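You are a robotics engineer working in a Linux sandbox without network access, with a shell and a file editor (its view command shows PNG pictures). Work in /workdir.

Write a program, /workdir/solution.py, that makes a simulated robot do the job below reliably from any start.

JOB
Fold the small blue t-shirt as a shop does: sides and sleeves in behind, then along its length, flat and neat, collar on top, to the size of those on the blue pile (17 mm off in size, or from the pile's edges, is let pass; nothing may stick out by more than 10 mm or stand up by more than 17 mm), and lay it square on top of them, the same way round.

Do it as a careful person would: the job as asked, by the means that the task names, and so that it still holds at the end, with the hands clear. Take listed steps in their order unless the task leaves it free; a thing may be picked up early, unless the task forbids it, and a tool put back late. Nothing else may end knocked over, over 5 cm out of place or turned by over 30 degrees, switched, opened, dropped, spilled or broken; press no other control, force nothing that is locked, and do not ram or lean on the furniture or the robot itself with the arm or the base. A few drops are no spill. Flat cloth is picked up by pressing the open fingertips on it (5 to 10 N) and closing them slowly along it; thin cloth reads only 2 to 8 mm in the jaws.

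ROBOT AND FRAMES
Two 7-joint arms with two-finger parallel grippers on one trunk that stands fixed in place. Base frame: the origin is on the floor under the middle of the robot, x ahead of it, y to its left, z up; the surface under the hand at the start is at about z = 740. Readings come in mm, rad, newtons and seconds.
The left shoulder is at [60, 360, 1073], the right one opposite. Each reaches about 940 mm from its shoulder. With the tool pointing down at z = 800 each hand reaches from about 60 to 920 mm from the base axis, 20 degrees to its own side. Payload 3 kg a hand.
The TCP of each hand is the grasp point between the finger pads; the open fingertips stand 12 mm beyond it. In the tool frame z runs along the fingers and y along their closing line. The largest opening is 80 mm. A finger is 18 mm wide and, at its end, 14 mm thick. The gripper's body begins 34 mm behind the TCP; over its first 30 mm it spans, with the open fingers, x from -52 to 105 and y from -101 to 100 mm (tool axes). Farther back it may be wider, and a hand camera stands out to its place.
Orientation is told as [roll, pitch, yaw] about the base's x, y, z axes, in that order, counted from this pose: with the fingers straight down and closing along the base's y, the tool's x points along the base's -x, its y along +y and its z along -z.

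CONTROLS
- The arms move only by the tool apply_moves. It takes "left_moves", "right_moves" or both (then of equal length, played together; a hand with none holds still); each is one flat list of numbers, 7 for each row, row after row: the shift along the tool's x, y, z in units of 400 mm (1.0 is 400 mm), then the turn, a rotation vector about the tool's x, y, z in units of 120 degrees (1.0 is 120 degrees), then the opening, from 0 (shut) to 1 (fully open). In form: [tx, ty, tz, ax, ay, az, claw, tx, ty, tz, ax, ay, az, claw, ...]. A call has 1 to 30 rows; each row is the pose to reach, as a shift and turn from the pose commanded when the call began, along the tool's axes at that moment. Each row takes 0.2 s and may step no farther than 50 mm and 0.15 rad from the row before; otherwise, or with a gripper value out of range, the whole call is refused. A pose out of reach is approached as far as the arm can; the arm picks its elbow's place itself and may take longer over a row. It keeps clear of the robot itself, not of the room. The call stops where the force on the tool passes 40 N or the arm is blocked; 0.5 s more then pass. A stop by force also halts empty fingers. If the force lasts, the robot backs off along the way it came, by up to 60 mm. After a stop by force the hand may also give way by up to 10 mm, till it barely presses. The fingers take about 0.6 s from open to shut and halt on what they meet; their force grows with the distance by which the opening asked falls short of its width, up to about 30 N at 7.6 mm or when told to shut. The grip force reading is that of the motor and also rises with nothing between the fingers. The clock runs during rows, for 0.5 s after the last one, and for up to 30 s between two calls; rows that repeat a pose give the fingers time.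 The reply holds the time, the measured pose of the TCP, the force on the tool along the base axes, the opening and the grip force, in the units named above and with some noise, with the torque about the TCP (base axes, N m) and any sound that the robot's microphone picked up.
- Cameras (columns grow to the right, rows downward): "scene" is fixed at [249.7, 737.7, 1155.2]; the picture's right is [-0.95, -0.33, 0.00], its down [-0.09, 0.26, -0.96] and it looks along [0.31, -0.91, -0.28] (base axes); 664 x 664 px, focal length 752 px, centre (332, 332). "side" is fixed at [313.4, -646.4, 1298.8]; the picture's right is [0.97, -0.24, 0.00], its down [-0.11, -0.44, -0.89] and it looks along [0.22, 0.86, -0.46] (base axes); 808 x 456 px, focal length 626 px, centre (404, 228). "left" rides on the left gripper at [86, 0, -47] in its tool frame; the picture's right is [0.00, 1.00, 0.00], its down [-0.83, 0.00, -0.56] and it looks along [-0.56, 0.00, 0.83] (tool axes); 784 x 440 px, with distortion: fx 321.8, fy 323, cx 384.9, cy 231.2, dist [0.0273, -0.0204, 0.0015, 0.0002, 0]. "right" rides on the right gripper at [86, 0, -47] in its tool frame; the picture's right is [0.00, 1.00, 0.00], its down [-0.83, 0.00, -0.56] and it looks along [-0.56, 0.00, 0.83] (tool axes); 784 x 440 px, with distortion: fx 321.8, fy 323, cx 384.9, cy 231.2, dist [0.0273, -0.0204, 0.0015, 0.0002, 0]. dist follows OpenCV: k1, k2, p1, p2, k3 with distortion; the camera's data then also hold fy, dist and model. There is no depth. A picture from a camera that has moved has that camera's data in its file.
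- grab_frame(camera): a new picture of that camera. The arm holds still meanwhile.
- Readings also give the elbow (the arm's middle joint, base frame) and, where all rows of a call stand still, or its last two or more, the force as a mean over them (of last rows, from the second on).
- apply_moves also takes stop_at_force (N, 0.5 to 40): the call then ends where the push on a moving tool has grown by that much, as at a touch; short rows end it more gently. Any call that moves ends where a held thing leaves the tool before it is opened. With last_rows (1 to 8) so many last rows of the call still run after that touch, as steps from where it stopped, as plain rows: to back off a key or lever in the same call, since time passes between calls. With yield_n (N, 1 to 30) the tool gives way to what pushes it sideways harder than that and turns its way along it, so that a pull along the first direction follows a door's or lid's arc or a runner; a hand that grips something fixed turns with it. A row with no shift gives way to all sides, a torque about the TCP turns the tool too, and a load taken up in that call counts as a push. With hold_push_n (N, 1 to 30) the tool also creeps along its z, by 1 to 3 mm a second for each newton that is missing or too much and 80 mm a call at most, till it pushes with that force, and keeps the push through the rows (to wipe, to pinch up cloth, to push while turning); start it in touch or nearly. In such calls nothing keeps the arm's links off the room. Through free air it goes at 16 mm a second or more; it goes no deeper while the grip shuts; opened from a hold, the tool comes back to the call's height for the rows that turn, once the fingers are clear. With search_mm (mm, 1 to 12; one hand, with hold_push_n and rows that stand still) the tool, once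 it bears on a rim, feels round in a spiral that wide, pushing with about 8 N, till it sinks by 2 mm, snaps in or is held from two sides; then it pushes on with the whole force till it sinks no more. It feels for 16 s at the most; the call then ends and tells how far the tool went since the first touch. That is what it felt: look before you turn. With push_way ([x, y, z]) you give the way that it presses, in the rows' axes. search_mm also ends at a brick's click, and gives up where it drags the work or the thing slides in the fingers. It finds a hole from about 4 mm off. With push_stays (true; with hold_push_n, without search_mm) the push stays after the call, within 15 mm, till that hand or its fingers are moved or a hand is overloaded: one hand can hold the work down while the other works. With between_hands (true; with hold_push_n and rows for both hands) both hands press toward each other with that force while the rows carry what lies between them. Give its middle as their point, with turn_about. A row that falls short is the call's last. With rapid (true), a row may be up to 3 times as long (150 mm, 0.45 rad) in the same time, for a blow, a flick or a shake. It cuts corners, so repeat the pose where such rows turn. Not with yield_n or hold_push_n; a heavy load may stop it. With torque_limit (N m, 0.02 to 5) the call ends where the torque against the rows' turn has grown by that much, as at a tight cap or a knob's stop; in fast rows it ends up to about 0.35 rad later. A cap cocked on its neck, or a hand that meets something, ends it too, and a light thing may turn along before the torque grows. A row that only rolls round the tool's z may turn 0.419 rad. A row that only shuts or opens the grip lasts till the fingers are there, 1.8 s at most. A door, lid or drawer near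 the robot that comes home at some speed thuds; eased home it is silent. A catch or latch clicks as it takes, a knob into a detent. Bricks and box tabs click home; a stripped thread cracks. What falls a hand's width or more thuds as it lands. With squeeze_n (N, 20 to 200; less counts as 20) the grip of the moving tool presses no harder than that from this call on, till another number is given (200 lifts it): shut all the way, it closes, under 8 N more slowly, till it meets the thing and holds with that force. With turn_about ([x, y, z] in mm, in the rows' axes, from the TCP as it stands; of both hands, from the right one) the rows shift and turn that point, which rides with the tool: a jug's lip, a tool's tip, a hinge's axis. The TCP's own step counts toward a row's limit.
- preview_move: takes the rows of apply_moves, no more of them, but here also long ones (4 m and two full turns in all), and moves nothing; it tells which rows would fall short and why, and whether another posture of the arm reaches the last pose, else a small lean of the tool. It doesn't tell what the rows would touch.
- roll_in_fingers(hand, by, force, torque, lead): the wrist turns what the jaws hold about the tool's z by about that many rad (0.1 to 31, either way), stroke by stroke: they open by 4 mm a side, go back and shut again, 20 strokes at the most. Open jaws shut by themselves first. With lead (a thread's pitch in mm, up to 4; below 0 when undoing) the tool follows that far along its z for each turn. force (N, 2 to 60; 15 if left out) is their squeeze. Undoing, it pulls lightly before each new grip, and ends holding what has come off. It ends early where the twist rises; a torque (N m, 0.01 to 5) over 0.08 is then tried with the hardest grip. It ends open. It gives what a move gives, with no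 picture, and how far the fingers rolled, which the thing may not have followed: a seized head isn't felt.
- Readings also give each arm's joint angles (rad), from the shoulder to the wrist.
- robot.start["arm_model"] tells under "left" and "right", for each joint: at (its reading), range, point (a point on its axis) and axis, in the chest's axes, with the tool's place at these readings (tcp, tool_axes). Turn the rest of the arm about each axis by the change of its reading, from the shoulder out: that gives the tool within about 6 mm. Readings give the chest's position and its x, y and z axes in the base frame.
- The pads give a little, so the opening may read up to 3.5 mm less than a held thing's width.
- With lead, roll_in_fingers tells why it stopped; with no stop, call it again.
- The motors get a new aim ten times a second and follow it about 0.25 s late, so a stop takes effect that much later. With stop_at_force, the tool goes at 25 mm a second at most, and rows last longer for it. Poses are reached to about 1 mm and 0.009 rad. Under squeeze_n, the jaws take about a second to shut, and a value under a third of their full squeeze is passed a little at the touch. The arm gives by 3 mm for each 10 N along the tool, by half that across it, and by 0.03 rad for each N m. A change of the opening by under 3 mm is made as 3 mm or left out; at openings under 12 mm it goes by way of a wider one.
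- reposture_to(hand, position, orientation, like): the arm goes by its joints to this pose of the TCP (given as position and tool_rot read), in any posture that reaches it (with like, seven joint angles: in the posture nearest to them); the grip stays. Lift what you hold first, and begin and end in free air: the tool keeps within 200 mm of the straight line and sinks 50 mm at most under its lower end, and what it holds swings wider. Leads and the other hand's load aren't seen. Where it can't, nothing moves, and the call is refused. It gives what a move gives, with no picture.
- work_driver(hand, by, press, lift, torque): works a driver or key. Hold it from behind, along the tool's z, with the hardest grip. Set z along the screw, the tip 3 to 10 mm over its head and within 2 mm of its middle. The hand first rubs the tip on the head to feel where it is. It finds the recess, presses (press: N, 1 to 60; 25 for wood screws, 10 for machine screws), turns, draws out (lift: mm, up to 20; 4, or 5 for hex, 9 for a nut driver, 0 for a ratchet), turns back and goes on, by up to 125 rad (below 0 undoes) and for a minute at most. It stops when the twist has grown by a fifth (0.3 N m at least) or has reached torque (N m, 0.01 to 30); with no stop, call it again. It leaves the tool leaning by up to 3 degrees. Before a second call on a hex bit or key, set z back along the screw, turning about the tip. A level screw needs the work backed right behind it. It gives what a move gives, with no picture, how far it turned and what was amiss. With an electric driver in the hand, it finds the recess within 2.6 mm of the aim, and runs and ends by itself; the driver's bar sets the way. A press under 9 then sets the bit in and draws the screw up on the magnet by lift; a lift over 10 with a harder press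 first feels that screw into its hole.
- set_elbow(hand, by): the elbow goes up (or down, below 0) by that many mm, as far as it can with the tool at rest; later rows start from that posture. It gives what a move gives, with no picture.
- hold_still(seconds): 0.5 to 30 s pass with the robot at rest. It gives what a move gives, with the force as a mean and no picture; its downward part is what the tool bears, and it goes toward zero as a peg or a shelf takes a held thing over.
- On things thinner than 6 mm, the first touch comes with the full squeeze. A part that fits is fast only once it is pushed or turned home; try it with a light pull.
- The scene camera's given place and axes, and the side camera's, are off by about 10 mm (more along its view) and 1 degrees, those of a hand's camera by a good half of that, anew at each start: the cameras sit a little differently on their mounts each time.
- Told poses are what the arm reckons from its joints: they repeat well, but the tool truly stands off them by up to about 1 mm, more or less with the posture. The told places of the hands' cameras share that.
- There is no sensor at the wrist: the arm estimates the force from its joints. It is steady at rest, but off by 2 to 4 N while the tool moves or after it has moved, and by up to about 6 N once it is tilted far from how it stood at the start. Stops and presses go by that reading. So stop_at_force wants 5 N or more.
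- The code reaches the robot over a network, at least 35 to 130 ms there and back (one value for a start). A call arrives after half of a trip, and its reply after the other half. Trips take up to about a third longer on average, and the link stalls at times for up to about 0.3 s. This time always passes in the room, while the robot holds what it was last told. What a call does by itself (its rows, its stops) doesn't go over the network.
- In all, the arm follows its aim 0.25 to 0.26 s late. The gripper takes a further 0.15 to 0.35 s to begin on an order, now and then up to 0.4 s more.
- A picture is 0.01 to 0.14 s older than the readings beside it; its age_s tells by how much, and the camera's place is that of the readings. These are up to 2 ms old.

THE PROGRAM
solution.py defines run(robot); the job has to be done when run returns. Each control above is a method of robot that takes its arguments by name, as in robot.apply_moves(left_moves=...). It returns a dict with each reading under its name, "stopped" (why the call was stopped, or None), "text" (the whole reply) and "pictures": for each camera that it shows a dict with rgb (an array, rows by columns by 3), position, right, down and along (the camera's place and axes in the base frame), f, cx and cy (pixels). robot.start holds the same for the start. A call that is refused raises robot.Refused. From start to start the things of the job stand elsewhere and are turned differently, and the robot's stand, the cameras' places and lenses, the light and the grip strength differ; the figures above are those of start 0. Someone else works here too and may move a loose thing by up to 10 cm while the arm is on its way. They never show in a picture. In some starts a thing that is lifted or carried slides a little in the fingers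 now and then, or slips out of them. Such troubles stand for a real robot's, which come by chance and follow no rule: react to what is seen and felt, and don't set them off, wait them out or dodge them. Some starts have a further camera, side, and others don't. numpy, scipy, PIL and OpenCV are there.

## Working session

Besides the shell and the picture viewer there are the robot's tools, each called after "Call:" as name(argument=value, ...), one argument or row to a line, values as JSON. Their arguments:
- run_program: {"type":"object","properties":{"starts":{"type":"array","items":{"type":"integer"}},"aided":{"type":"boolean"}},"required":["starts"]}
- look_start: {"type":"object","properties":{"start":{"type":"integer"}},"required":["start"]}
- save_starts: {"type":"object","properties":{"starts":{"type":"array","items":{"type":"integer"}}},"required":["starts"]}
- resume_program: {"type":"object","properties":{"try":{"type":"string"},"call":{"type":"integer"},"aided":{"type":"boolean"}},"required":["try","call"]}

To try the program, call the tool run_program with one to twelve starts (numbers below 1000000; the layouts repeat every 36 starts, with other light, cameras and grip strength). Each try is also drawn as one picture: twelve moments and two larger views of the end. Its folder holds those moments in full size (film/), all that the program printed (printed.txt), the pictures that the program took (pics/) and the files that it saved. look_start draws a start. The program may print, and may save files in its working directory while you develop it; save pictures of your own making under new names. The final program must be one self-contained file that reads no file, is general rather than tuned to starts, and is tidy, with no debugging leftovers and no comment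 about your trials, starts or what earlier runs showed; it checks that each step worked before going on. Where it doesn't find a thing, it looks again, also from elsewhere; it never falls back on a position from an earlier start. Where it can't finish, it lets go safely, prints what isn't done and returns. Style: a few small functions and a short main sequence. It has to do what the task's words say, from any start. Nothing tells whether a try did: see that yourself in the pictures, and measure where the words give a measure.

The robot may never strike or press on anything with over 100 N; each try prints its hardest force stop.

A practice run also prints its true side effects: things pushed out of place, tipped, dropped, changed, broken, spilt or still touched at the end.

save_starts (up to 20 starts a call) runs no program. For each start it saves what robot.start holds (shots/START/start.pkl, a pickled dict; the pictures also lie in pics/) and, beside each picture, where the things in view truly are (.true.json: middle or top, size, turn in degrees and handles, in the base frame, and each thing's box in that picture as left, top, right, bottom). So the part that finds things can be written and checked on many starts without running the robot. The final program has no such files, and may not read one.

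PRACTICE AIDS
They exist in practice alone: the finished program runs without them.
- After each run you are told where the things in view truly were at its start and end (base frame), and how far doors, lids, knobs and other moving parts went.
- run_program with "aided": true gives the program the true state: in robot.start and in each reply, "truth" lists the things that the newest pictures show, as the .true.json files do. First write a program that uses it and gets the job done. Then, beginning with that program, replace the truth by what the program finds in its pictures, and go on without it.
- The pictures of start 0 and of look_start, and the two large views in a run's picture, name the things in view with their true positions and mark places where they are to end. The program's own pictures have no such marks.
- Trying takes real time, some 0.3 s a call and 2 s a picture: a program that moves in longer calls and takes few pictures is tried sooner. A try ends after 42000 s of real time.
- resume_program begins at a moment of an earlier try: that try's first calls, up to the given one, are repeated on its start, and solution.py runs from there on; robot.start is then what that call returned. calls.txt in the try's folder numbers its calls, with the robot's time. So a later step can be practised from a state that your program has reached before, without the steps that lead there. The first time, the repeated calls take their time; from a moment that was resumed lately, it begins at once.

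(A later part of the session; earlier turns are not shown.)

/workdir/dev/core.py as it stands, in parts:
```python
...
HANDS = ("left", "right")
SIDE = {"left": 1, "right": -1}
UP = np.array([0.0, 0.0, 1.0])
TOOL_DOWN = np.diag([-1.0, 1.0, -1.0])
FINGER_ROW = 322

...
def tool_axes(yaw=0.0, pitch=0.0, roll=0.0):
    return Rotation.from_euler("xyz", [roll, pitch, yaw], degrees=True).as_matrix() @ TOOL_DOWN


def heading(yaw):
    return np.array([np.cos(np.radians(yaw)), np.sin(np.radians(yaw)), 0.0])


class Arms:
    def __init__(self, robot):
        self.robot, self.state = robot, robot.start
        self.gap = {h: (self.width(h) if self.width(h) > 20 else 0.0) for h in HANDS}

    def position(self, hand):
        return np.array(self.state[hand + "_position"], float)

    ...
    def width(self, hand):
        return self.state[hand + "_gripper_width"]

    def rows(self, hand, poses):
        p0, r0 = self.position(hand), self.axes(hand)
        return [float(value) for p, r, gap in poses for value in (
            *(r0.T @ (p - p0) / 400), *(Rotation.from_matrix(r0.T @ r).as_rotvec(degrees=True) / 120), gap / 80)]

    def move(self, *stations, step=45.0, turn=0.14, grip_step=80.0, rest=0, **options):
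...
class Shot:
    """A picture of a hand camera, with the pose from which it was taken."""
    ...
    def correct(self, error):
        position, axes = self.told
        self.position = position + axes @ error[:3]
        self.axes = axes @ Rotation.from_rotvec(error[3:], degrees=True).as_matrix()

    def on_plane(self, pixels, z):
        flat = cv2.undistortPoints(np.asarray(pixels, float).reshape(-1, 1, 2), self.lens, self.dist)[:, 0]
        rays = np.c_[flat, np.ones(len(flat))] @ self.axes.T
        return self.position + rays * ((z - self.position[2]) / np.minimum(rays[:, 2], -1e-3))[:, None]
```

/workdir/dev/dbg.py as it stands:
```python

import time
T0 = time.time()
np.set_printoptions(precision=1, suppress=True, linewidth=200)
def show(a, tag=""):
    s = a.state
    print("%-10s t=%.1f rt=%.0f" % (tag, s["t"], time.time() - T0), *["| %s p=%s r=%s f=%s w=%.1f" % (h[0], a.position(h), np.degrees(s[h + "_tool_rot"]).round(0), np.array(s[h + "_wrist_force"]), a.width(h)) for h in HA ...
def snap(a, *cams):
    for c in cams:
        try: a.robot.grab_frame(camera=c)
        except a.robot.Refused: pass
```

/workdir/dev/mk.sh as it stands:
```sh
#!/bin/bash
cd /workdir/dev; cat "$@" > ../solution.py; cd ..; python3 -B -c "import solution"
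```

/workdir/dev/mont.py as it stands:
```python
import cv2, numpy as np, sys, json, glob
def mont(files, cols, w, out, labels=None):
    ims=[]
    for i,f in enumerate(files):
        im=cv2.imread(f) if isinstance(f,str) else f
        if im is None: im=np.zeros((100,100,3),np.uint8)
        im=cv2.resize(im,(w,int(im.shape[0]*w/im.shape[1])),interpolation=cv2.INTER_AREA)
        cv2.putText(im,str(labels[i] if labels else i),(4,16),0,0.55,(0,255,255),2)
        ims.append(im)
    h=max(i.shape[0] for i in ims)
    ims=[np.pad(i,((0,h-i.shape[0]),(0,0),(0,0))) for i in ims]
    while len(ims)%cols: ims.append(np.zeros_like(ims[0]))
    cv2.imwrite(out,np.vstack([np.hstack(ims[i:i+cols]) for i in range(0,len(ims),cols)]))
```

View /workdir/dev/m.png

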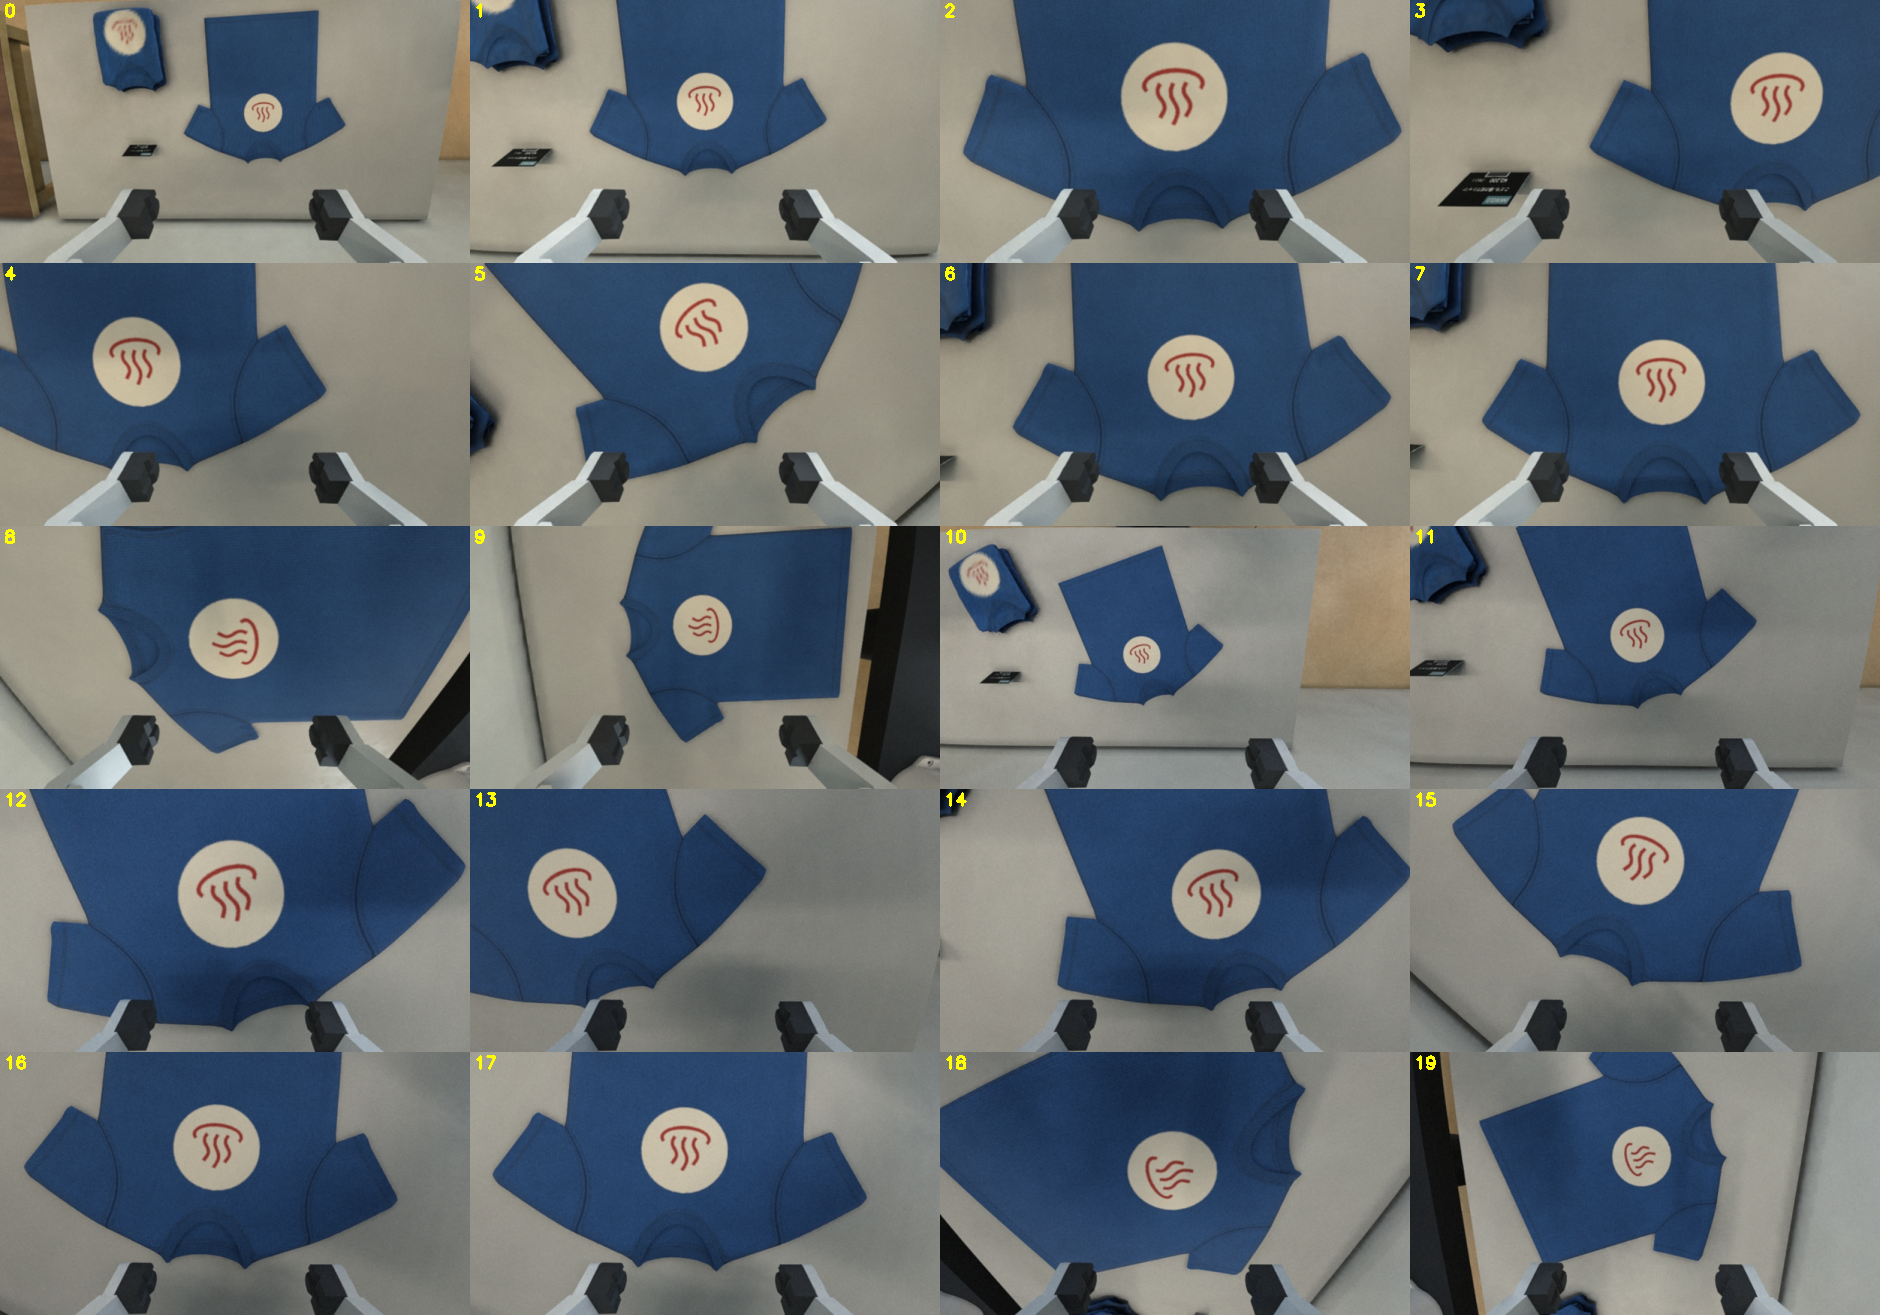

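```bash
cd /workdir/dev; python3 - <<'E'
s=open('core.py').read()
s=s.replace("FINGER_ROW = 322","""FINGER_ROW = 305
SHOULDER = {h: np.array([60.0, 360.0 * SIDE[h], 1073.0]) for h in HANDS}
CAMERA_AT = np.array([86.0, 0.0, -47.0])
CAMERA_AXES = np.array([[0, 1, 0], [-0.828, 0, -0.561], [-0.561, 0, 0.828]]).T
TIP = 12.0""")
s=s.replace('(self.width(h) if self.width(h) > 20 else 0.0)','(min(self.width(h), 80.0) if self.width(h) > 15 else 0.0)')
s=s.replace("gap / 80)]","np.clip(gap / 80, 0, 1))]")
s+='''
    def pixels(self, points):
        local = (np.reshape(points, (-1, 3)) - self.position) @ self.axes
        ahead = np.hypot(local[:, 0], local[:, 1]) < 1.5 * local[:, 2]
        local[~ahead] = 0, 0, 1
        pixels = cv2.projectPoints(local, np.zeros(3), np.zeros(3), self.lens, self.dist)[0][:, 0]
        pixels[~ahead] = -1
        return pixels

    def shirts(self):
        """Outline of each blue patch that holds a print, and of that print, in pixels."""
        mask = cv2.morphologyEx(self.blue.astype(np.uint8), cv2.MORPH_OPEN, np.ones((2, 2), np.uint8)) if False else self.blue.astype(np.uint8)
        lines, tree = cv2.findContours(mask, cv2.RETR_CCOMP, cv2.CHAIN_APPROX_NONE)
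        return [(lines[link[3]][:, 0], line[:, 0]) for line, link in zip(lines, tree[0] if lines else [])
                if link[3] >= 0 and cv2.contourArea(line) > 800]


def centre_and_area(points):
    mean = points.mean(0)
    m = cv2.moments((points - mean)[:, :2].astype(np.float32))
    return mean + np.array([m["m10"], m["m01"], 0]) / m["m00"], m["m00"]


class Cloth:
    """A shirt seen from above: u runs from its print toward its collar, v to its left."""

    def __init__(self, shot, outline, disc, z):
        self.outline = shot.on_plane(outline, z)
        self.origin, disc_area = centre_and_area(shot.on_plane(disc, z))
        middle, self.area = centre_and_area(self.outline)
        self.radius = np.sqrt(disc_area / np.pi)
        self.whole = outline.min() > 0 and outline[:, 0].max() < shot.blue.shape[1] - 1 and outline[:, 1].max() < FINGER_ROW
        toward = (self.origin - middle) * (1 if self.area > 5 * disc_area else -1)
        self.yaw = np.degrees(np.arctan2(toward[1], toward[0]))
        chords = np.roll(self.outline, len(outline) // 25, axis=0) - self.outline
        slopes = np.degrees(np.arctan2(chords[:, 1], chords[:, 0]))
        for window in (45, 12, 5, 3):
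            off = (slopes - self.yaw + 45) % 90 - 45
            self.yaw += np.median(off[abs(off) <= max(window, abs(off).min())])
        self.along, self.across = heading(self.yaw), heading(self.yaw + 90)
        self.u, self.v = ((self.outline - self.origin) @ axis for axis in (self.along, self.across))

    def point(self, u, v):
        return self.origin + u * self.along + v * self.across

    def side(self, sign, u, span=15):
        """v of the left (1) or right (-1) edge near u."""
        return np.median(self.v[(abs(self.u - u) < span) & (sign * self.v > 0)])

    def end(self, sign, v, span=10):
        """u of the collar (1) or lower (-1) edge near v."""
        return np.median(self.u[(abs(self.v - v) < span) & (sign * self.u > 0)])


def stretch(hand, position, axes):
    """Distance from shoulder to wrist that a pose needs."""
    flange = position - 207 * axes[:, 2] - SHOULDER[hand]
    lengthwise = flange @ axes[:, 2]
    return np.hypot(lengthwise, np.linalg.norm(flange - lengthwise * axes[:, 2]) - 88)


def viewpoint(target, yaw, pitch, distance, right=0.0, down=-0.2):
    """Pose of the tool from which its camera has the target at that distance and bearing."""
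    axes = tool_axes(yaw, pitch)
    ray = axes @ CAMERA_AXES @ np.array([right, down, 1.0])
    return target - distance * ray / np.linalg.norm(ray) - axes @ CAMERA_AT, axes


class Eyes:
    def __init__(self, arms):
        self.arms = arms
        self.error = {h: np.zeros(6) for h in HANDS}

    def shoot(self, hand):
        return Shot(self.arms.robot.grab_frame(camera=hand)["pictures"][hand], self.error[hand])

    def look(self, hand, pose):
        self.arms.move({hand: (*pose, 80.0)}, rest=2)
        return self.shoot(hand)

    def calibrate(self, hand, spot):
        """Finds how the camera sits on its mount from views of the print; gives the print's place."""
        toward = spot - SHOULDER[hand]
        bearing, inward = np.degrees(np.arctan2(toward[1], toward[0])), -SIDE[hand]
        seen = []
        for yaw, pitch, distance, right, down in CALIBRATION_VIEWS:
            pose = viewpoint(spot, bearing + inward * yaw, pitch, distance, inward * right, down)
            while stretch(hand, *pose) > 690 and pitch > -10:
                pitch -= 4
                pose = viewpoint(spot, bearing + inward * yaw, pitch, distance, inward * right, down)
            shot = self.look(hand, pose)
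            seen += [(shot, disc) for _, disc in shot.shirts() if disc[:, 1].max() < FINGER_ROW
                     and np.linalg.norm(shot.on_plane(disc, spot[2]).mean(0) - spot) < 60]

        def misfit(x):
            terms = [x[:3] / 8, x[3:6] / 0.7, [(x[8] - spot[2]) / 20]]
            for shot, disc in seen:
                shot.correct(x[:6])
                centre, area = centre_and_area(shot.on_plane(disc, x[8]))
                radius = np.sqrt(area / np.pi) - 1.2 * np.linalg.norm(shot.position - centre) / shot.lens[0, 0]
                terms += [(centre - x[6:9])[:2] / 0.5, [(radius - x[9]) / 0.25]]
            return np.concatenate(terms)

        def slopes(x):
            return np.array([(misfit(x + step) - misfit(x - step)) / 0.04 for step in 0.02 * np.eye(10)]).T

        fit = least_squares(misfit, np.r_[np.zeros(6), spot, 60.0], slopes, loss="soft_l1", f_scale=2.0)
        self.error[hand] = fit.x[:6]
        print("calib", hand, len(seen), list(fit.x.round(2)), np.sqrt(np.mean(fit.fun[7:] ** 2)).round(2), abs(fit.fun[7:]).max().round(2))
        return fit.x[6:9]


CALIBRATION_VIEWS = [(-30, 22, 430, 0, -0.2), (-30, 22, 320, 0.7, -0.2), (-70, 22, 300, -0.6, -0.2), (-70, 34, 230, 0, -0.2),
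                     (0, -5, 240, 0, -0.1), (0, 30, 210, 0, -0.25), (70, 10, 260, 0.4, -0.15), (70, 24, 380, 0, -0.2)]
'''
s=s.replace('''        mask = cv2.morphologyEx(self.blue.astype(np.uint8), cv2.MORPH_OPEN, np.ones((2, 2), np.uint8)) if False else self.blue.astype(np.uint8)
        lines, tree = cv2.findContours(mask,''','''        lines, tree = cv2.findContours(self.blue.astype(np.uint8),''')
s=s.replace("list(fit.x.round(2))","fit.x.round(2).tolist()")
open('core.py','w').write(s)
E
cat > acts.py <<'E'


def park(hand):
    return np.array([430.0, 470.0 * SIDE[hand], 1050.0]), tool_axes(), 80.0


def overview(eyes, z, hand="right"):
    other = "left" if hand == "right" else "right"
    eyes.arms.move({other: park(other), hand: (*viewpoint(np.array([525, 110 * SIDE[hand], z]), 0, 22, 650), 80)}, rest=2)
    shot = eyes.shoot(hand)
    found = sorted((Cloth(shot, o, d, z) for o, d in shot.shirts()), key=lambda c: -c.area)
    for c in found: tell(c)
    return found


def tell(c):
    print("cloth o=%s yaw=%.1f area=%.0f r=%.1f whole=%s u=[%.1f %.1f] v=[%.1f %.1f]" % (c.origin, c.yaw, c.area, c.radius, c.whole, c.u.min(), c.u.max(), c.v.min(), c.v.max()))
    us = np.linspace(c.u.min() + 20, c.u.max() - 45, 6)
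    print("     at u", us, "L", np.array([c.side(1, u) for u in us]), "R", np.array([c.side(-1, u) for u in us]))
    vs = np.linspace(-75, 75, 7)
    print("     low", np.array([c.end(-1, v) for v in vs]), "top", np.array([c.end(1, v) for v in vs]))


def inspect(eyes, hand, spot, yaw, distance):
    other = "left" if hand == "right" else "right"
    eyes.arms.move({other: park(other), hand: (*viewpoint(spot, yaw, 22, distance), 80)}, rest=2)
    shot = eyes.shoot(hand)
    c = min((Cloth(shot, o, d, spot[2]) for o, d in shot.shirts()), key=lambda c: np.linalg.norm(c.origin - spot))
    tell(c)
    return c


def pinch(arms, grips, gap, steps=4, push=7):
    """grips: hand -> (point on the cloth, tool axes)"""
    arms.move({h: (p + 110 * UP, r, gap) for h, (p, r) in grips.items()},
              {h: (p + 45 * UP, r, gap) for h, (p, r) in grips.items()})
    show(arms, "hover")
    arms.move({h: (p + (TIP + 6) * UP, r, gap) for h, (p, r) in grips.items()}, step=15)
    show(arms, "near")
    arms.move({h: (None, None, None) for h in grips}, rest=7, hold_push_n=push)
    show(arms, "pressed")
    arms.move({h: (None, None, 0.0) for h in grips}, grip_step=gap / steps, hold_push_n=push)
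    show(arms, "pinched")


def release(arms, hands, out, gap=30, sweep=25):
    arms.move({h: (None, None, gap) for h in hands})
    start = {h: arms.position(h) for h in hands}
    arms.move({h: (start[h] + sweep * out + 10 * UP, None, None) for h in hands},
              {h: (start[h] + (sweep + 10) * out + 60 * UP, None, None) for h in hands}, step=15)
    show(arms, "released")
    arms.move({h: (arms.position(h) + 120 * UP, None, None) for h in hands})


def fold_side(arms, c, sign, v, drag, gap=44):
    far, near = ("left", "right") if sign > 0 else ("right", "left")
    out = sign * c.across
    spots = {far: c.point(c.end(1, v + sign * gap / 2) - 14, v), near: c.point(c.end(-1, v) + 22, v)}
    hang = (sign * c.v).max() - sign * v
    print("fold", spots, hang)
    pinch(arms, {h: (p, tool_axes(c.yaw)) for h, p in spots.items()}, gap)
    base = {h: arms.position(h) for h in spots}
    def at(o, z): return {h: (p + o * out + z * UP, None, None) for h, p in base.items()}
    top = hang - 5
    arms.move(at(-10, 60), at(-55, 125), at(-top + 10, top), step=30); show(arms, "lifted"); snap(arms, "scene", "side", near)
    arms.move(at(drag / 2 - top / 2 + 10, top / 2), step=25); snap(arms, "scene", "side", near)
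    arms.move(at(drag - 10, 14), at(drag, 3), step=25); show(arms, "laid"); snap(arms, "scene", "side", near)
    release(arms, spots, out)
    snap(arms, "scene", "side")
E
cat > e3.py <<'E'

def run(robot):
    a = Arms(robot); e = Eyes(a)
    shirt = overview(e, 744)[0]
    spot = e.calibrate("right", shirt.origin)
    a.move({"right": park("right")})
    spot2 = e.calibrate("left", shirt.origin)
    z = (spot[2] + spot2[2]) / 2
    shirt = overview(e, z)[0]
    fold_side(a, shirt, 1, 102, 15)
    c = inspect(e, "right", shirt.point(-60, -60), 0, 600)
    fold_side(a, c, -1, -102, 0)
    c = inspect(e, "right", c.point(-60, 0), c.yaw + 90, 380)
    snap(a, "scene", "side")
E
./mk.sh core.py dbg.py acts.py e3.py
```

```text
(no output)
```

Call:
run_program(
  starts=[0],
)

```text
start 0: the program ran to its end; ended at 104 s after 85 calls; force stops 0; side effects: none; picture: runs/004_start0/film.png
truly, at the start (base frame, mm): small blue t-shirt middle [561.0, 7.0, 742.0], its own corners (two of the hem, then the upper outer ends) [[288.0, 90.0, 742.0], [395.0, -225.0, 742.0], [751.0, -195.0, 743.0], [588.0, 283.0, 743.0]], the middle of its top edge [753.0, 72.0, 742.0], 100% lying open; price card middle [682.0, -420.0, 769.0], turned -90.0 degrees; card holder middle [684.0, -420.0, 760.0], turned -90.0 degrees; folded blue t-shirt middle [422.0, -412.0, 771.0], turned -66.0 degrees; folded blue t-shirt middle [430.0, -406.0, 750.0], turned -69.0 degrees
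truly, at the end (base frame, mm): small blue t-shirt middle [558.0, 22.0, 746.0], its own corners (two of the hem, then the upper outer ends) [[322.0, 3.0, 742.0], [359.0, -103.0, 742.0], [663.0, 84.0, 746.0], [672.0, 41.0, 741.0]], the middle of its top edge [747.0, 84.0, 742.0], 61% lying open
=4.3 | r p=[331.7  35.9 754.6] r=[ 0. -0. 19.] f=[-0.2  0.6  7.3] w=3.2 
lifted     t=62.1 rt=92 | l p=[729.1  27.7 897.6] r=[ 0. -0. 19.] f=[-1.2  2.9 -1.5] w=4.3 | r p=[378.2 -94.3 901.6] r=[ 0.  0. 19.] f=[-0.9  0.8 -0.2] w=3.2 
laid       t=66.3 rt=125 | l p=[678.9 171.6 758.4] r=[ 0. -0. 19.] f=[-0.5  1.   4.3] w=4.3 | r p=[326.7  49.7 758.4] r=[ 0.  0. 19.] f=[-0.7 -0.3  1.6] w=3.2 
released   t=70.1 rt=142 | l p=[667.9 205.9 816.9] r=[ 0.  0. 19.] f=[-3.2  0.8 -0.1] w=30.2 | r p=[315.   83.2 817. ] r=[ 0.  0. 19.] f=[-0.5  0.6  0. ] w=30.2 
cloth o=[602.9  54.3 744.5] yaw=18.6 area=119907 r=61.8 whole=False u=[-283.5 159.7] v=[-255.3 106.9]
     at u [-263.5 -187.9 -112.3  -36.6   39.   114.7] L [ 74.7 100.3 100.1 100.1 101.8 105.5] R [-164.  -164.5 -164.4 -179.7 -248.3 -150.8]
     low [-282.4 -282.3 -282.3 -281.9 -281.7 -274.6 -266.7] top [145.4 156.9 147.9 144.7 145.6 154.  144.6]
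fold {'right': array([741.7,  -6.6, 744.5]), 'left': array([ 388.7, -125.4,  744.5])} 153.33547233492192
hover      t=78.5 rt=148 | l p=[ 386.9 -124.7  788. ] r=[ 0.  0. 18.] f=[-0.4  0.7  1.6] w=43.8 | r p=[742.5  -6.2 789.4] r=[ 0.  0. 19.] f=[-0.3 -0.4  0.2] w=44.1 
near       t=79.5 rt=150 | l p=[ 388.5 -125.4  762. ] r=[ 0. -0. 19.] f=[-1.9  2.   2. ] w=43.8 | r p=[742.3  -6.1 762.4] r=[-0.  0. 19.] f=[-0.9  0.3 -0.1] w=44.1 
pressed    t=81.6 rt=162 | l p=[ 389.2 -125.8  754.2] r=[-0. -0. 19.] f=[-2.3  2.7  4.9] w=43.8 | r p=[742.9  -5.9 754.5] r=[-0. -0. 19.] f=[-1.2 -0.6  6.6] w=44.1 
pinched    t=88.6 rt=219 | l p=[ 389.6 -126.2  754.1] r=[-0. -0. 19.] f=[-0.6  2.4  7.1] w=4.1 | r p=[743.2  -5.6 754.6] r=[ 0. -0. 19.] f=[-1.8  0.   7.8] w=3.2 
lifted     t=91.1 rt=238 | l p=[345.3   5.6 900.2] r=[-0. -0. 19.] f=[-0.2  1.  -1. ] w=3.8 | r p=[697.8 126.  897.7] r=[ 0. -0. 19.] f=[-1.5  0.2 -0.5] w=3.2 
laid       t=94.7 rt=269 | l p=[ 389.6 -126.9  757.9] r=[ 0.  0. 19.] f=[-1.3  0.9 -1.3] w=3.8 | r p=[743.9  -6.1 758.7] r=[ 0. -0. 19.] f=[-1.  -0.7  0.3] w=3.2 
released   t=97.7 rt=285 | l p=[ 400.3 -159.4  818.2] r=[ 0. -0. 19.] f=[1.3 1.3 0.6] w=29.9 | r p=[754.5 -39.3 817.8] r=[ 0. -0. 19.] f=[-0.4 -0.3 -0.2] w=30.2 
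cloth o=[609.6  37.7 744.5] yaw=19.3 area=90862 r=61.2 whole=True u=[-292.5 158.0] v=[-107.1 112.0]
     at u [-272.5 -195.4 -118.3  -41.2   35.9  113. ] L [ 51.4 108.  107.4 107.9 110.  109.4] R [ -73.1 -101.4 -102.9 -103.3 -105.3 -105.8]
     low [-287.6 -290.  -284.8 -283.4 -283.3 -283.8 -287.4] top [140.6 152.5 144.  141.8 144.  153.6 142.2]
```

```bash
cd /workdir; d=$(ls -d runs/*_start0 | tail -1); echo $d; cut -c1-220 $d/printed.txt | head -30; ls $d/pics | grep png | tr '\n' ' '
```

```text
runs/004_start0
cloth o=[599.6  24.8 744. ] yaw=19.5 area=162125 r=63.3 whole=True u=[-291.7 164.2] v=[-261.5 261.5]
     at u [-271.7 -193.5 -115.3  -37.2   41.   119.2] L [170.2 169.4 168.6 181.3 255.7 148.7] R [-166.3 -166.6 -167.1 -184.7 -255.6 -148.2]
     low [-290.3 -290.  -290.1 -289.9 -289.5 -289.3 -289.2] top [150.6 159.9 151.1 148.8 151.6 160.1 148.9]
calib right 8 [0.28, 2.19, 14.21, -0.57, 0.18, 0.46, 610.65, 25.33, 743.65, 60.09] 0.24 0.58
calib left 8 [0.07, -4.93, -5.16, -0.46, -0.12, -0.34, 610.6, 22.16, 745.32, 60.32] 0.24 0.62
cloth o=[610.2  24.5 744.5] yaw=19.2 area=155438 r=62.1 whole=True u=[-284.9 161.6] v=[-256.8 256.4]
     at u [-264.9 -188.6 -112.3  -36.    40.3  116.6] L [165.6 165.2 164.5 177.8 250.3 146.9] R [-162.5 -163.2 -163.4 -181.4 -251.8 -143.6]
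     low [-283.6 -283.5 -283.3 -283.1 -282.9 -282.7 -282.3] top [146.8 157.2 149.  146.8 149.3 157.5 146.9]
fold {'left': array([683.3, 158. , 744.5]), 'right': array([330.7,  35.3, 744.5])} 154.3538271517919
hover      t=53.4 rt=39 | l p=[685.2 157.6 790.1] r=[-0.  0. 19.] f=[-1.4  0.3  0.4] w=44.1 | r p=[328.1  36.7 790.5] r=[ 0. -0. 19.] f=[0.  0.5 0. ] w=44.1 
near       t=54.5 rt=41 | l p=[682.3 158.8 762.8] r=[ 0.  0. 19.] f=[-2.2  0.   0.8] w=44.1 | r p=[331.7  35.3 762.5] r=[-0. -0. 19.] f=[-1.1  0.6  0.4] w=44.1 
pressed    t=56.6 rt=53 | l p=[683.9 158.1 753.8] r=[ 0. -0. 19.] f=[-3.5  1.3  6.6] w=44.1 | r p=[331.3  35.8 754.5] r=[-0. -0. 19.] f=[-1.5 -0.7  6.9] w=44.1 
pinched    t=59.0 rt=70 | l p=[684.  157.8 753.9] r=[-0. -0. 19.] f=[-0.5  1.6  6.8] w=4.3 | r p=[331.7  35.9 754.6] r=[ 0. -0. 19.] f=[-0.2  0.6  7.3] w=3.2 
lifted     t=62.1 rt=92 | l p=[729.1  27.7 897.6] r=[ 0. -0. 19.] f=[-1.2  2.9 -1.5] w=4.3 | r p=[378.2 -94.3 901.6] r=[ 0.  0. 19.] f=[-0.9  0.8 -0.2] w=3.2 
laid       t=66.3 rt=125 | l p=[678.9 171.6 758.4] r=[ 0. -0. 19.] f=[-0.5  1.   4.3] w=4.3 | r p=[326.7  49.7 758.4] r=[ 0.  0. 19.] f=[-0.7 -0.3  1.6] w=3.2 
released   t=70.1 rt=142 | l p=[667.9 205.9 816.9] r=[ 0.  0. 19.] f=[-3.2  0.8 -0.1] w=30.2 | r p=[315.   83.2 817. ] r=[ 0.  0. 19.] f=[-0.5  0.6  0. ] w=30.2 
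cloth o=[602.9  54.3 744.5] yaw=18.6 area=119907 r=61.8 whole=False u=[-283.5 159.7] v=[-255.3 106.9]
     at u [-263.5 -187.9 -112.3  -36.6   39.   114.7] L [ 74.7 100.3 100.1 100.1 101.8 105.5] R [-164.  -164.5 -164.4 -179.7 -248.3 -150.8]
     low [-282.4 -282.3 -282.3 -281.9 -281.7 -274.6 -266.7] top [145.4 156.9 147.9 144.7 145.6 154.  144.6]
fold {'right': array([741.7,  -6.6, 744.5]), 'left': array([ 388.7, -125.4,  744.5])} 153.33547233492192
hover      t=78.5 rt=148 | l p=[ 386.9 -124.7  788. ] r=[ 0.  0. 18.] f=[-0.4  0.7  1.6] w=43.8 | r p=[742.5  -6.2 789.4] r=[ 0.  0. 19.] f=[-0.3 -0.4  0.2] w=44.1 
near       t=79.5 rt=150 | l p=[ 388.5 -125.4  762. ] r=[ 0. -0. 19.] f=[-1.9  2.   2. ] w=43.8 | r p=[742.3  -6.1 762.4] r=[-0.  0. 19.] f=[-0.9  0.3 -0.1] w=44.1 
pressed    t=81.6 rt=162 | l p=[ 389.2 -125.8  754.2] r=[-0. -0. 19.] f=[-2.3  2.7  4.9] w=43.8 | r p=[742.9  -5.9 754.5] r=[-0. -0. 19.] f=[-1.2 -0.6  6.6] w=44.1 
pinched    t=88.6 rt=219 | l p=[ 389.6 -126.2  754.1] r=[-0. -0. 19.] f=[-0.6  2.4  7.1] w=4.1 | r p=[743.2  -5.6 754.6] r=[ 0. -0. 19.] f=[-1.8  0.   7.8] w=3.2 
lifted     t=91.1 rt=238 | l p=[345.3   5.6 900.2] r=[-0. -0. 19.] f=[-0.2  1.  -1. ] w=3.8 | r p=[697.8 126.  897.7] r=[ 0. -0. 19.] f=[-1.5  0.2 -0.5] w=3.2 
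laid       t=94.7 rt=269 | l p=[ 389.6 -126.9  757.9] r=[ 0.  0. 19.] f=[-1.3  0.9 -1.3] w=3.8 | r p=[743.9  -6.1 758.7] r=[ 0. -0. 19.] f=[-1.  -0.7  0.3] w=3.2 
released   t=97.7 rt=285 | l p=[ 400.3 -159.4  818.2] r=[ 0. -0. 19.] f=[1.3 1.3 0.6] w=29.9 | r p=[754.5 -39.3 817.8] r=[ 0. -0. 19.] f=[-0.4 -0.3 -0.2] w=30.2 
cloth o=[609.6  37.7 744.5] yaw=19.3 area=90862 r=61.2 whole=True u=[-292.5 158.0] v=[-107.1 112.0]
     at u [-272.5 -195.4 -118.3  -41.2   35.9  113. ] L [ 51.4 108.  107.4 107.9 110.  109.4] R [ -73.1 -101.4 -102.9 -103.3 -105.3 -105.8]
     low [-287.6 -290.  -284.8 -283.4 -283.3 -283.8 -287.4] top [140.6 152.5 144.  141.8 144.  153.6 142.2]
000_left.png 000_right.png 000_scene.png 000_side.png 002_right.png 004_right.png 007_right.png 009_right.png 012_right.png 014_right.png 016_right.png 019_right.png 021_right.png 025_left.png 028_left.png 030_left.png 032_left.png 035_left.png 037_left.png 039_left.png 042_left.png 044_right.png 052_scene.png 053_side.png 054_right.png 056_scene.png 057_side.png 058_right.png 060_scene.png 061_side.png 062_right.png 066_scene.png 067_side.png 069_right.png 077_scene.png 078_side.png 079_left.png 081_scene.png 082_side.png 083_left.png 085_scene.png 086_side.png 087_left.png 091_scene.png 092_side.png 094_right.png 095_scene.png 096_side.png 
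```

```bash
cd /workdir/dev; cat > sh.py <<'E'
import sys,os
from mont import *
d=sorted(glob.glob('/workdir/runs/'+sys.argv[1]+'*'))[-1]; lo=int(sys.argv[2]); hi=int(sys.argv[3]); cams=sys.argv[4].split(',') if len(sys.argv)>4 else ['scene','side','left','right']
cols=int(sys.argv[5]) if len(sys.argv)>5 else 3; w=int(sys.argv[6]) if len(sys.argv)>6 else 600
fs=[f for f in sorted(glob.glob(d+'/pics/*.png')) if lo<=int(os.path.basename(f)[:3])<=hi and os.path.basename(f)[4:-4] in cams]
ims=[]
for f in fs:
    im=cv2.imread(f)
    if 'scene' in f: im=im[-int(im.shape[1]*0.62):]
    ims.append(np.clip(255*(im/255.)**0.8*1.1,0,255).astype(np.uint8))
mont(ims,cols,w,'/workdir/dev/m.png',[os.path.basename(f)[:-4] for f in fs])
E
python3 sh.py 004 52 100 scene,left,right
```

```text
(no output)
```

View /workdir/dev/m.png

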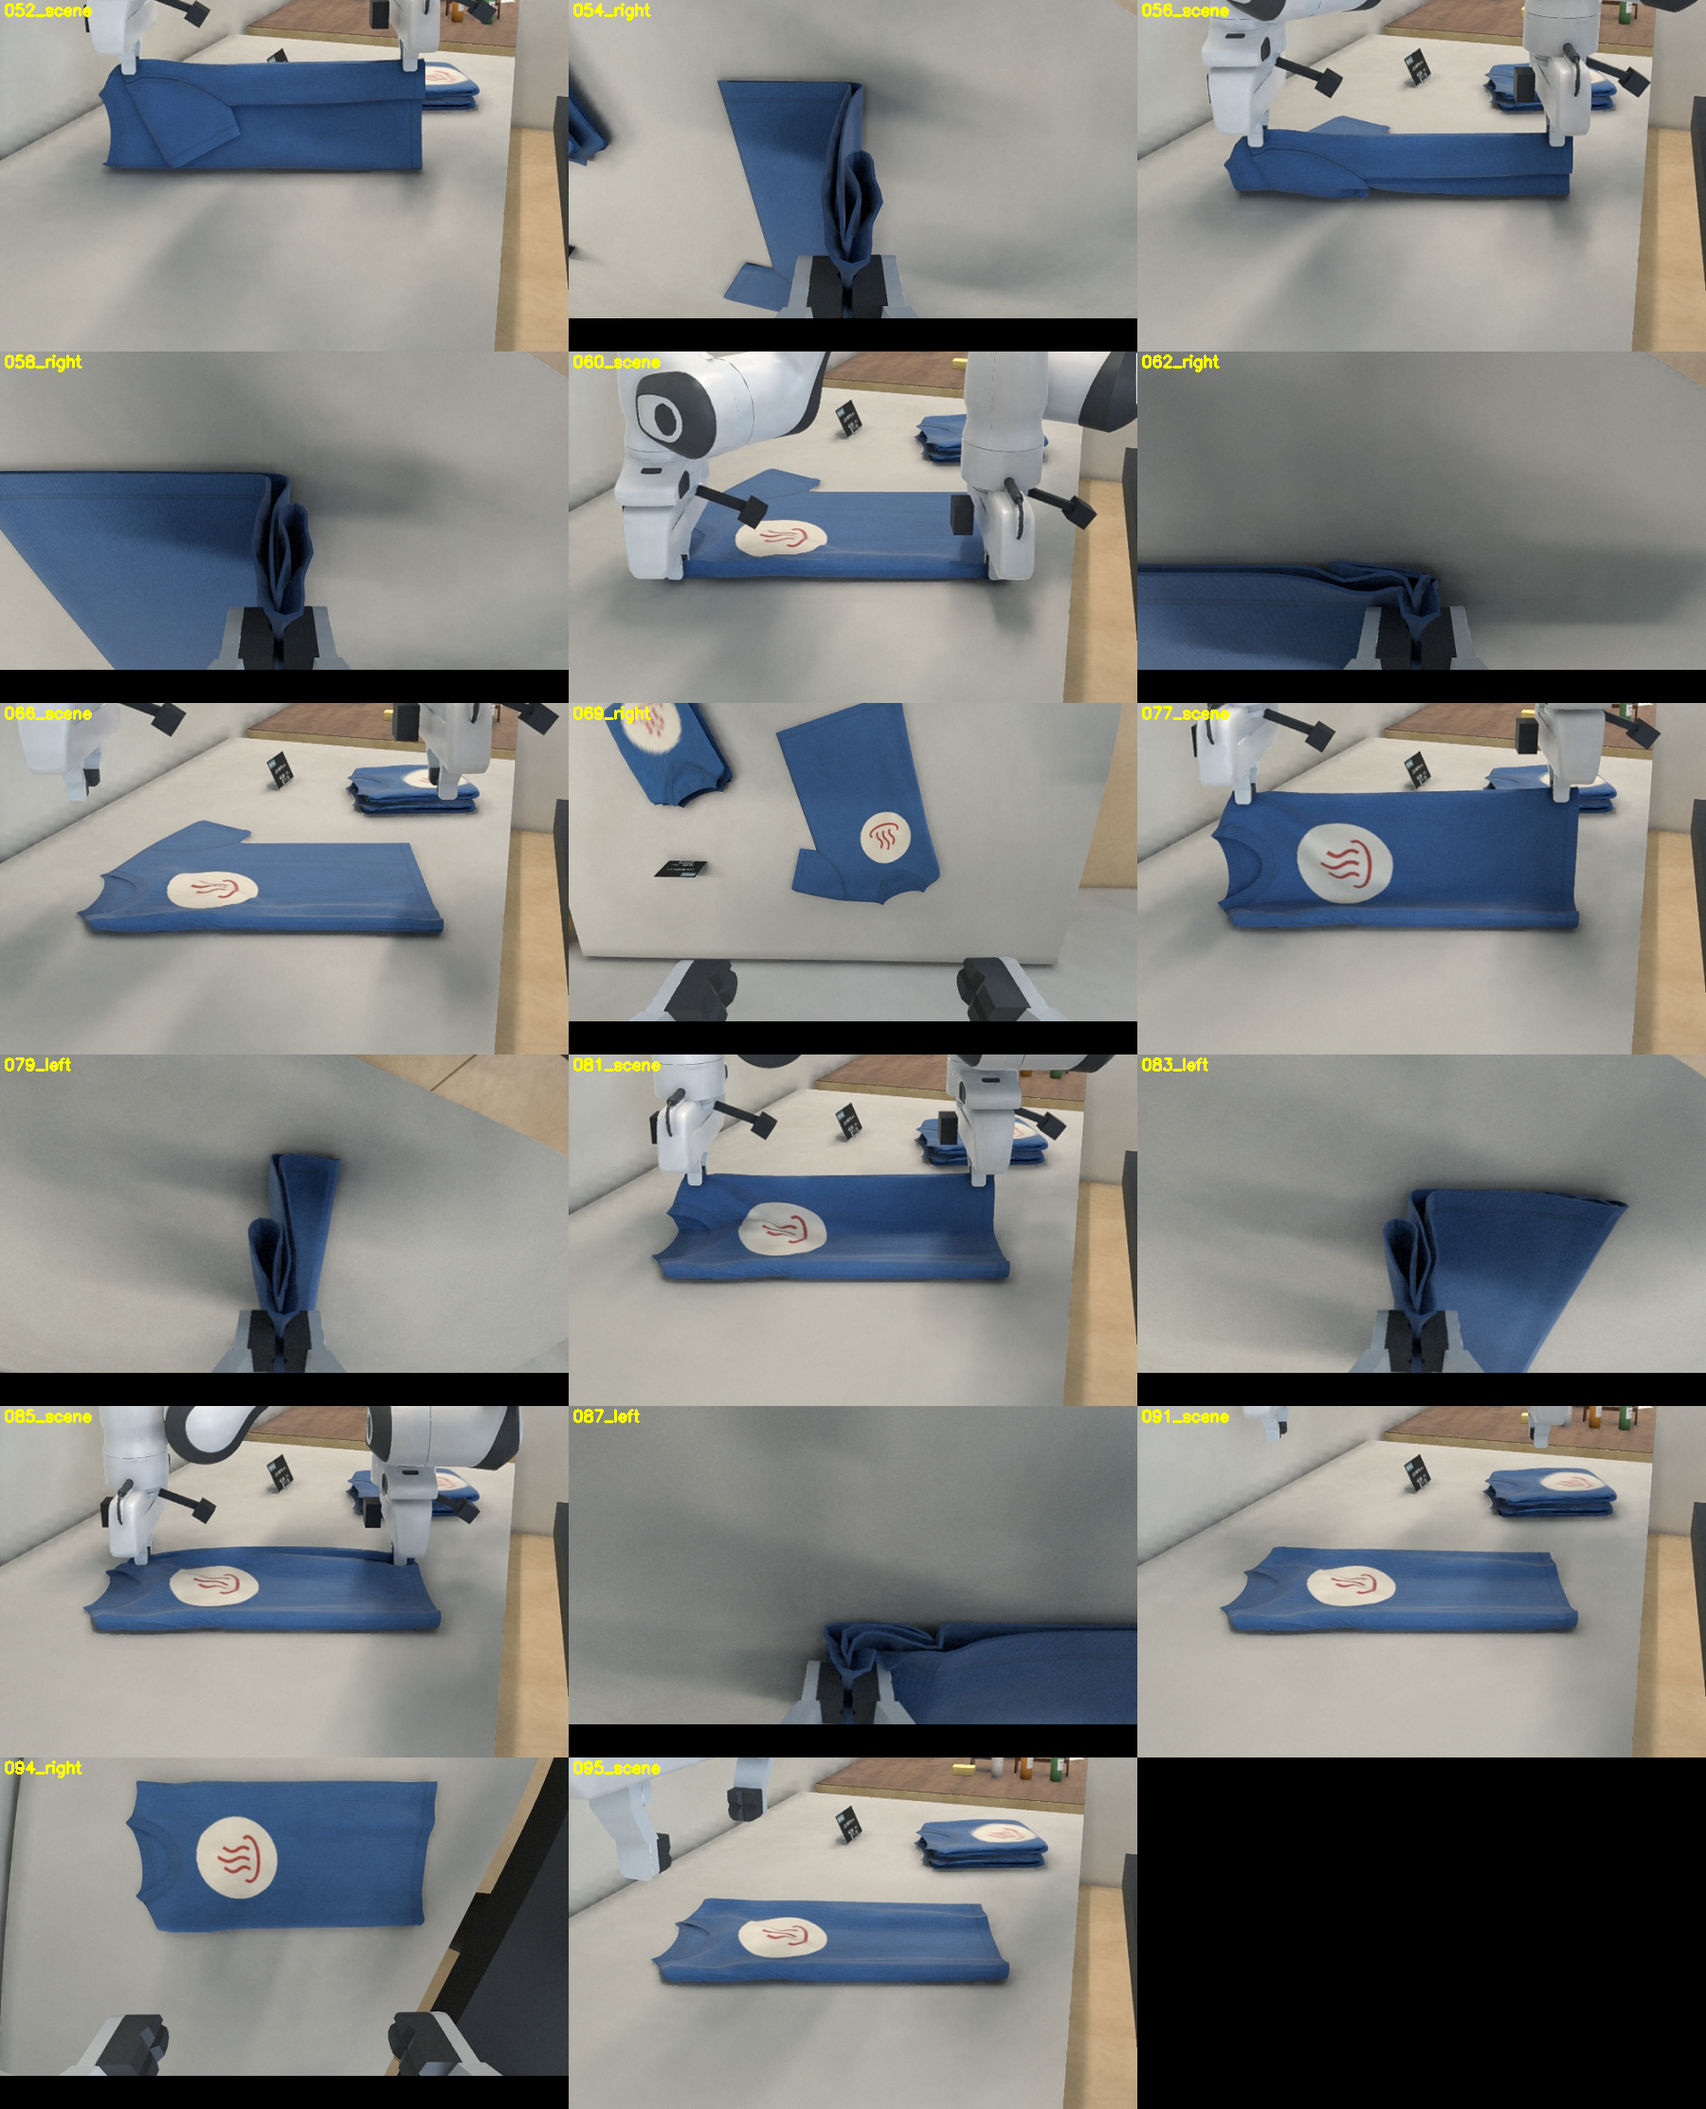

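```bash
cd /workdir/dev; sed -n 36,42p ../runs/004_start0/calls.txt
cat >> dbg.py <<'E'
def truth(a):
    for t in a.state.get("truth") or []:
        if t["name"].startswith("small"): print("   TRUTH", {k: v for k, v in t.items() if k not in ("name", "box")})
def hemview(a, e, c, hand="right", dist=170, pitch=-25):
    p = c.point(c.end(-1, 0), 0)
    a.move({hand: (*viewpoint(p, c.yaw, pitch, dist, 0, -0.1), 80)}, rest=1); show(a, "hemview"); snap(a, hand); truth(a)
    a.move({hand: (a.position(hand) + 100 * UP, None, None)})
CAL0 = {"right": np.array([0.28, 2.19, 14.21, -0.57, 0.18, 0.46]), "left": np.array([0.07, -4.93, -5.16, -0.46, -0.12, -0.34])}
E
python3 - <<'E'
s=open('acts.py').read()
s=s.replace("def fold_side(arms, c, sign, v, drag, gap=44):","def fold_side(arms, c, sign, v, drag, gap=56):")
s=s.replace("steps=4","steps=7")
s=s.replace("""    arms.move(at(drag / 2 - top / 2 + 10, top / 2), step=25); snap(arms, "scene", "side", near)
    arms.move(at(drag - 10, 14), at(drag, 3), step=25); show(arms, "laid"); snap(arms, "scene", "side", near)""",
"""    arms.move(at(drag / 2 - top / 2 + 10, top / 2), at(drag - 10, 14), at(drag, 5), step=25); show(arms, "laid"); snap(arms, "scene", "side", near)""")
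s=s.replace("top = hang - 5","top = hang - gap / 2 + 15")
open('acts.py','w').write(s)
E
cat > e4.py <<'E'

def run(robot):
    a = Arms(robot); e = Eyes(a); e.error = CAL0
    z = 744.5
    shirt = overview(e, z)[0]
    fold_side(a, shirt, 1, 95, 30)
    c = inspect(e, "right", shirt.point(-70, -60), 0, 620)
    hemview(a, e, c)
    fold_side(a, c, -1, -95, 0)
    c = inspect(e, "right", c.point(-60, 0), c.yaw + 90, 380)
    hemview(a, e, c)
    snap(a, "scene", "side")
E
./mk.sh core.py dbg.py acts.py e4.py
```

```text
36 49.3 s apply_moves
37 49.4 s grab_frame
38 53.4 s apply_moves
39 54.5 s apply_moves
40 56.6 s apply_moves
41 59.0 s apply_moves
42 62.1 s apply_moves
```

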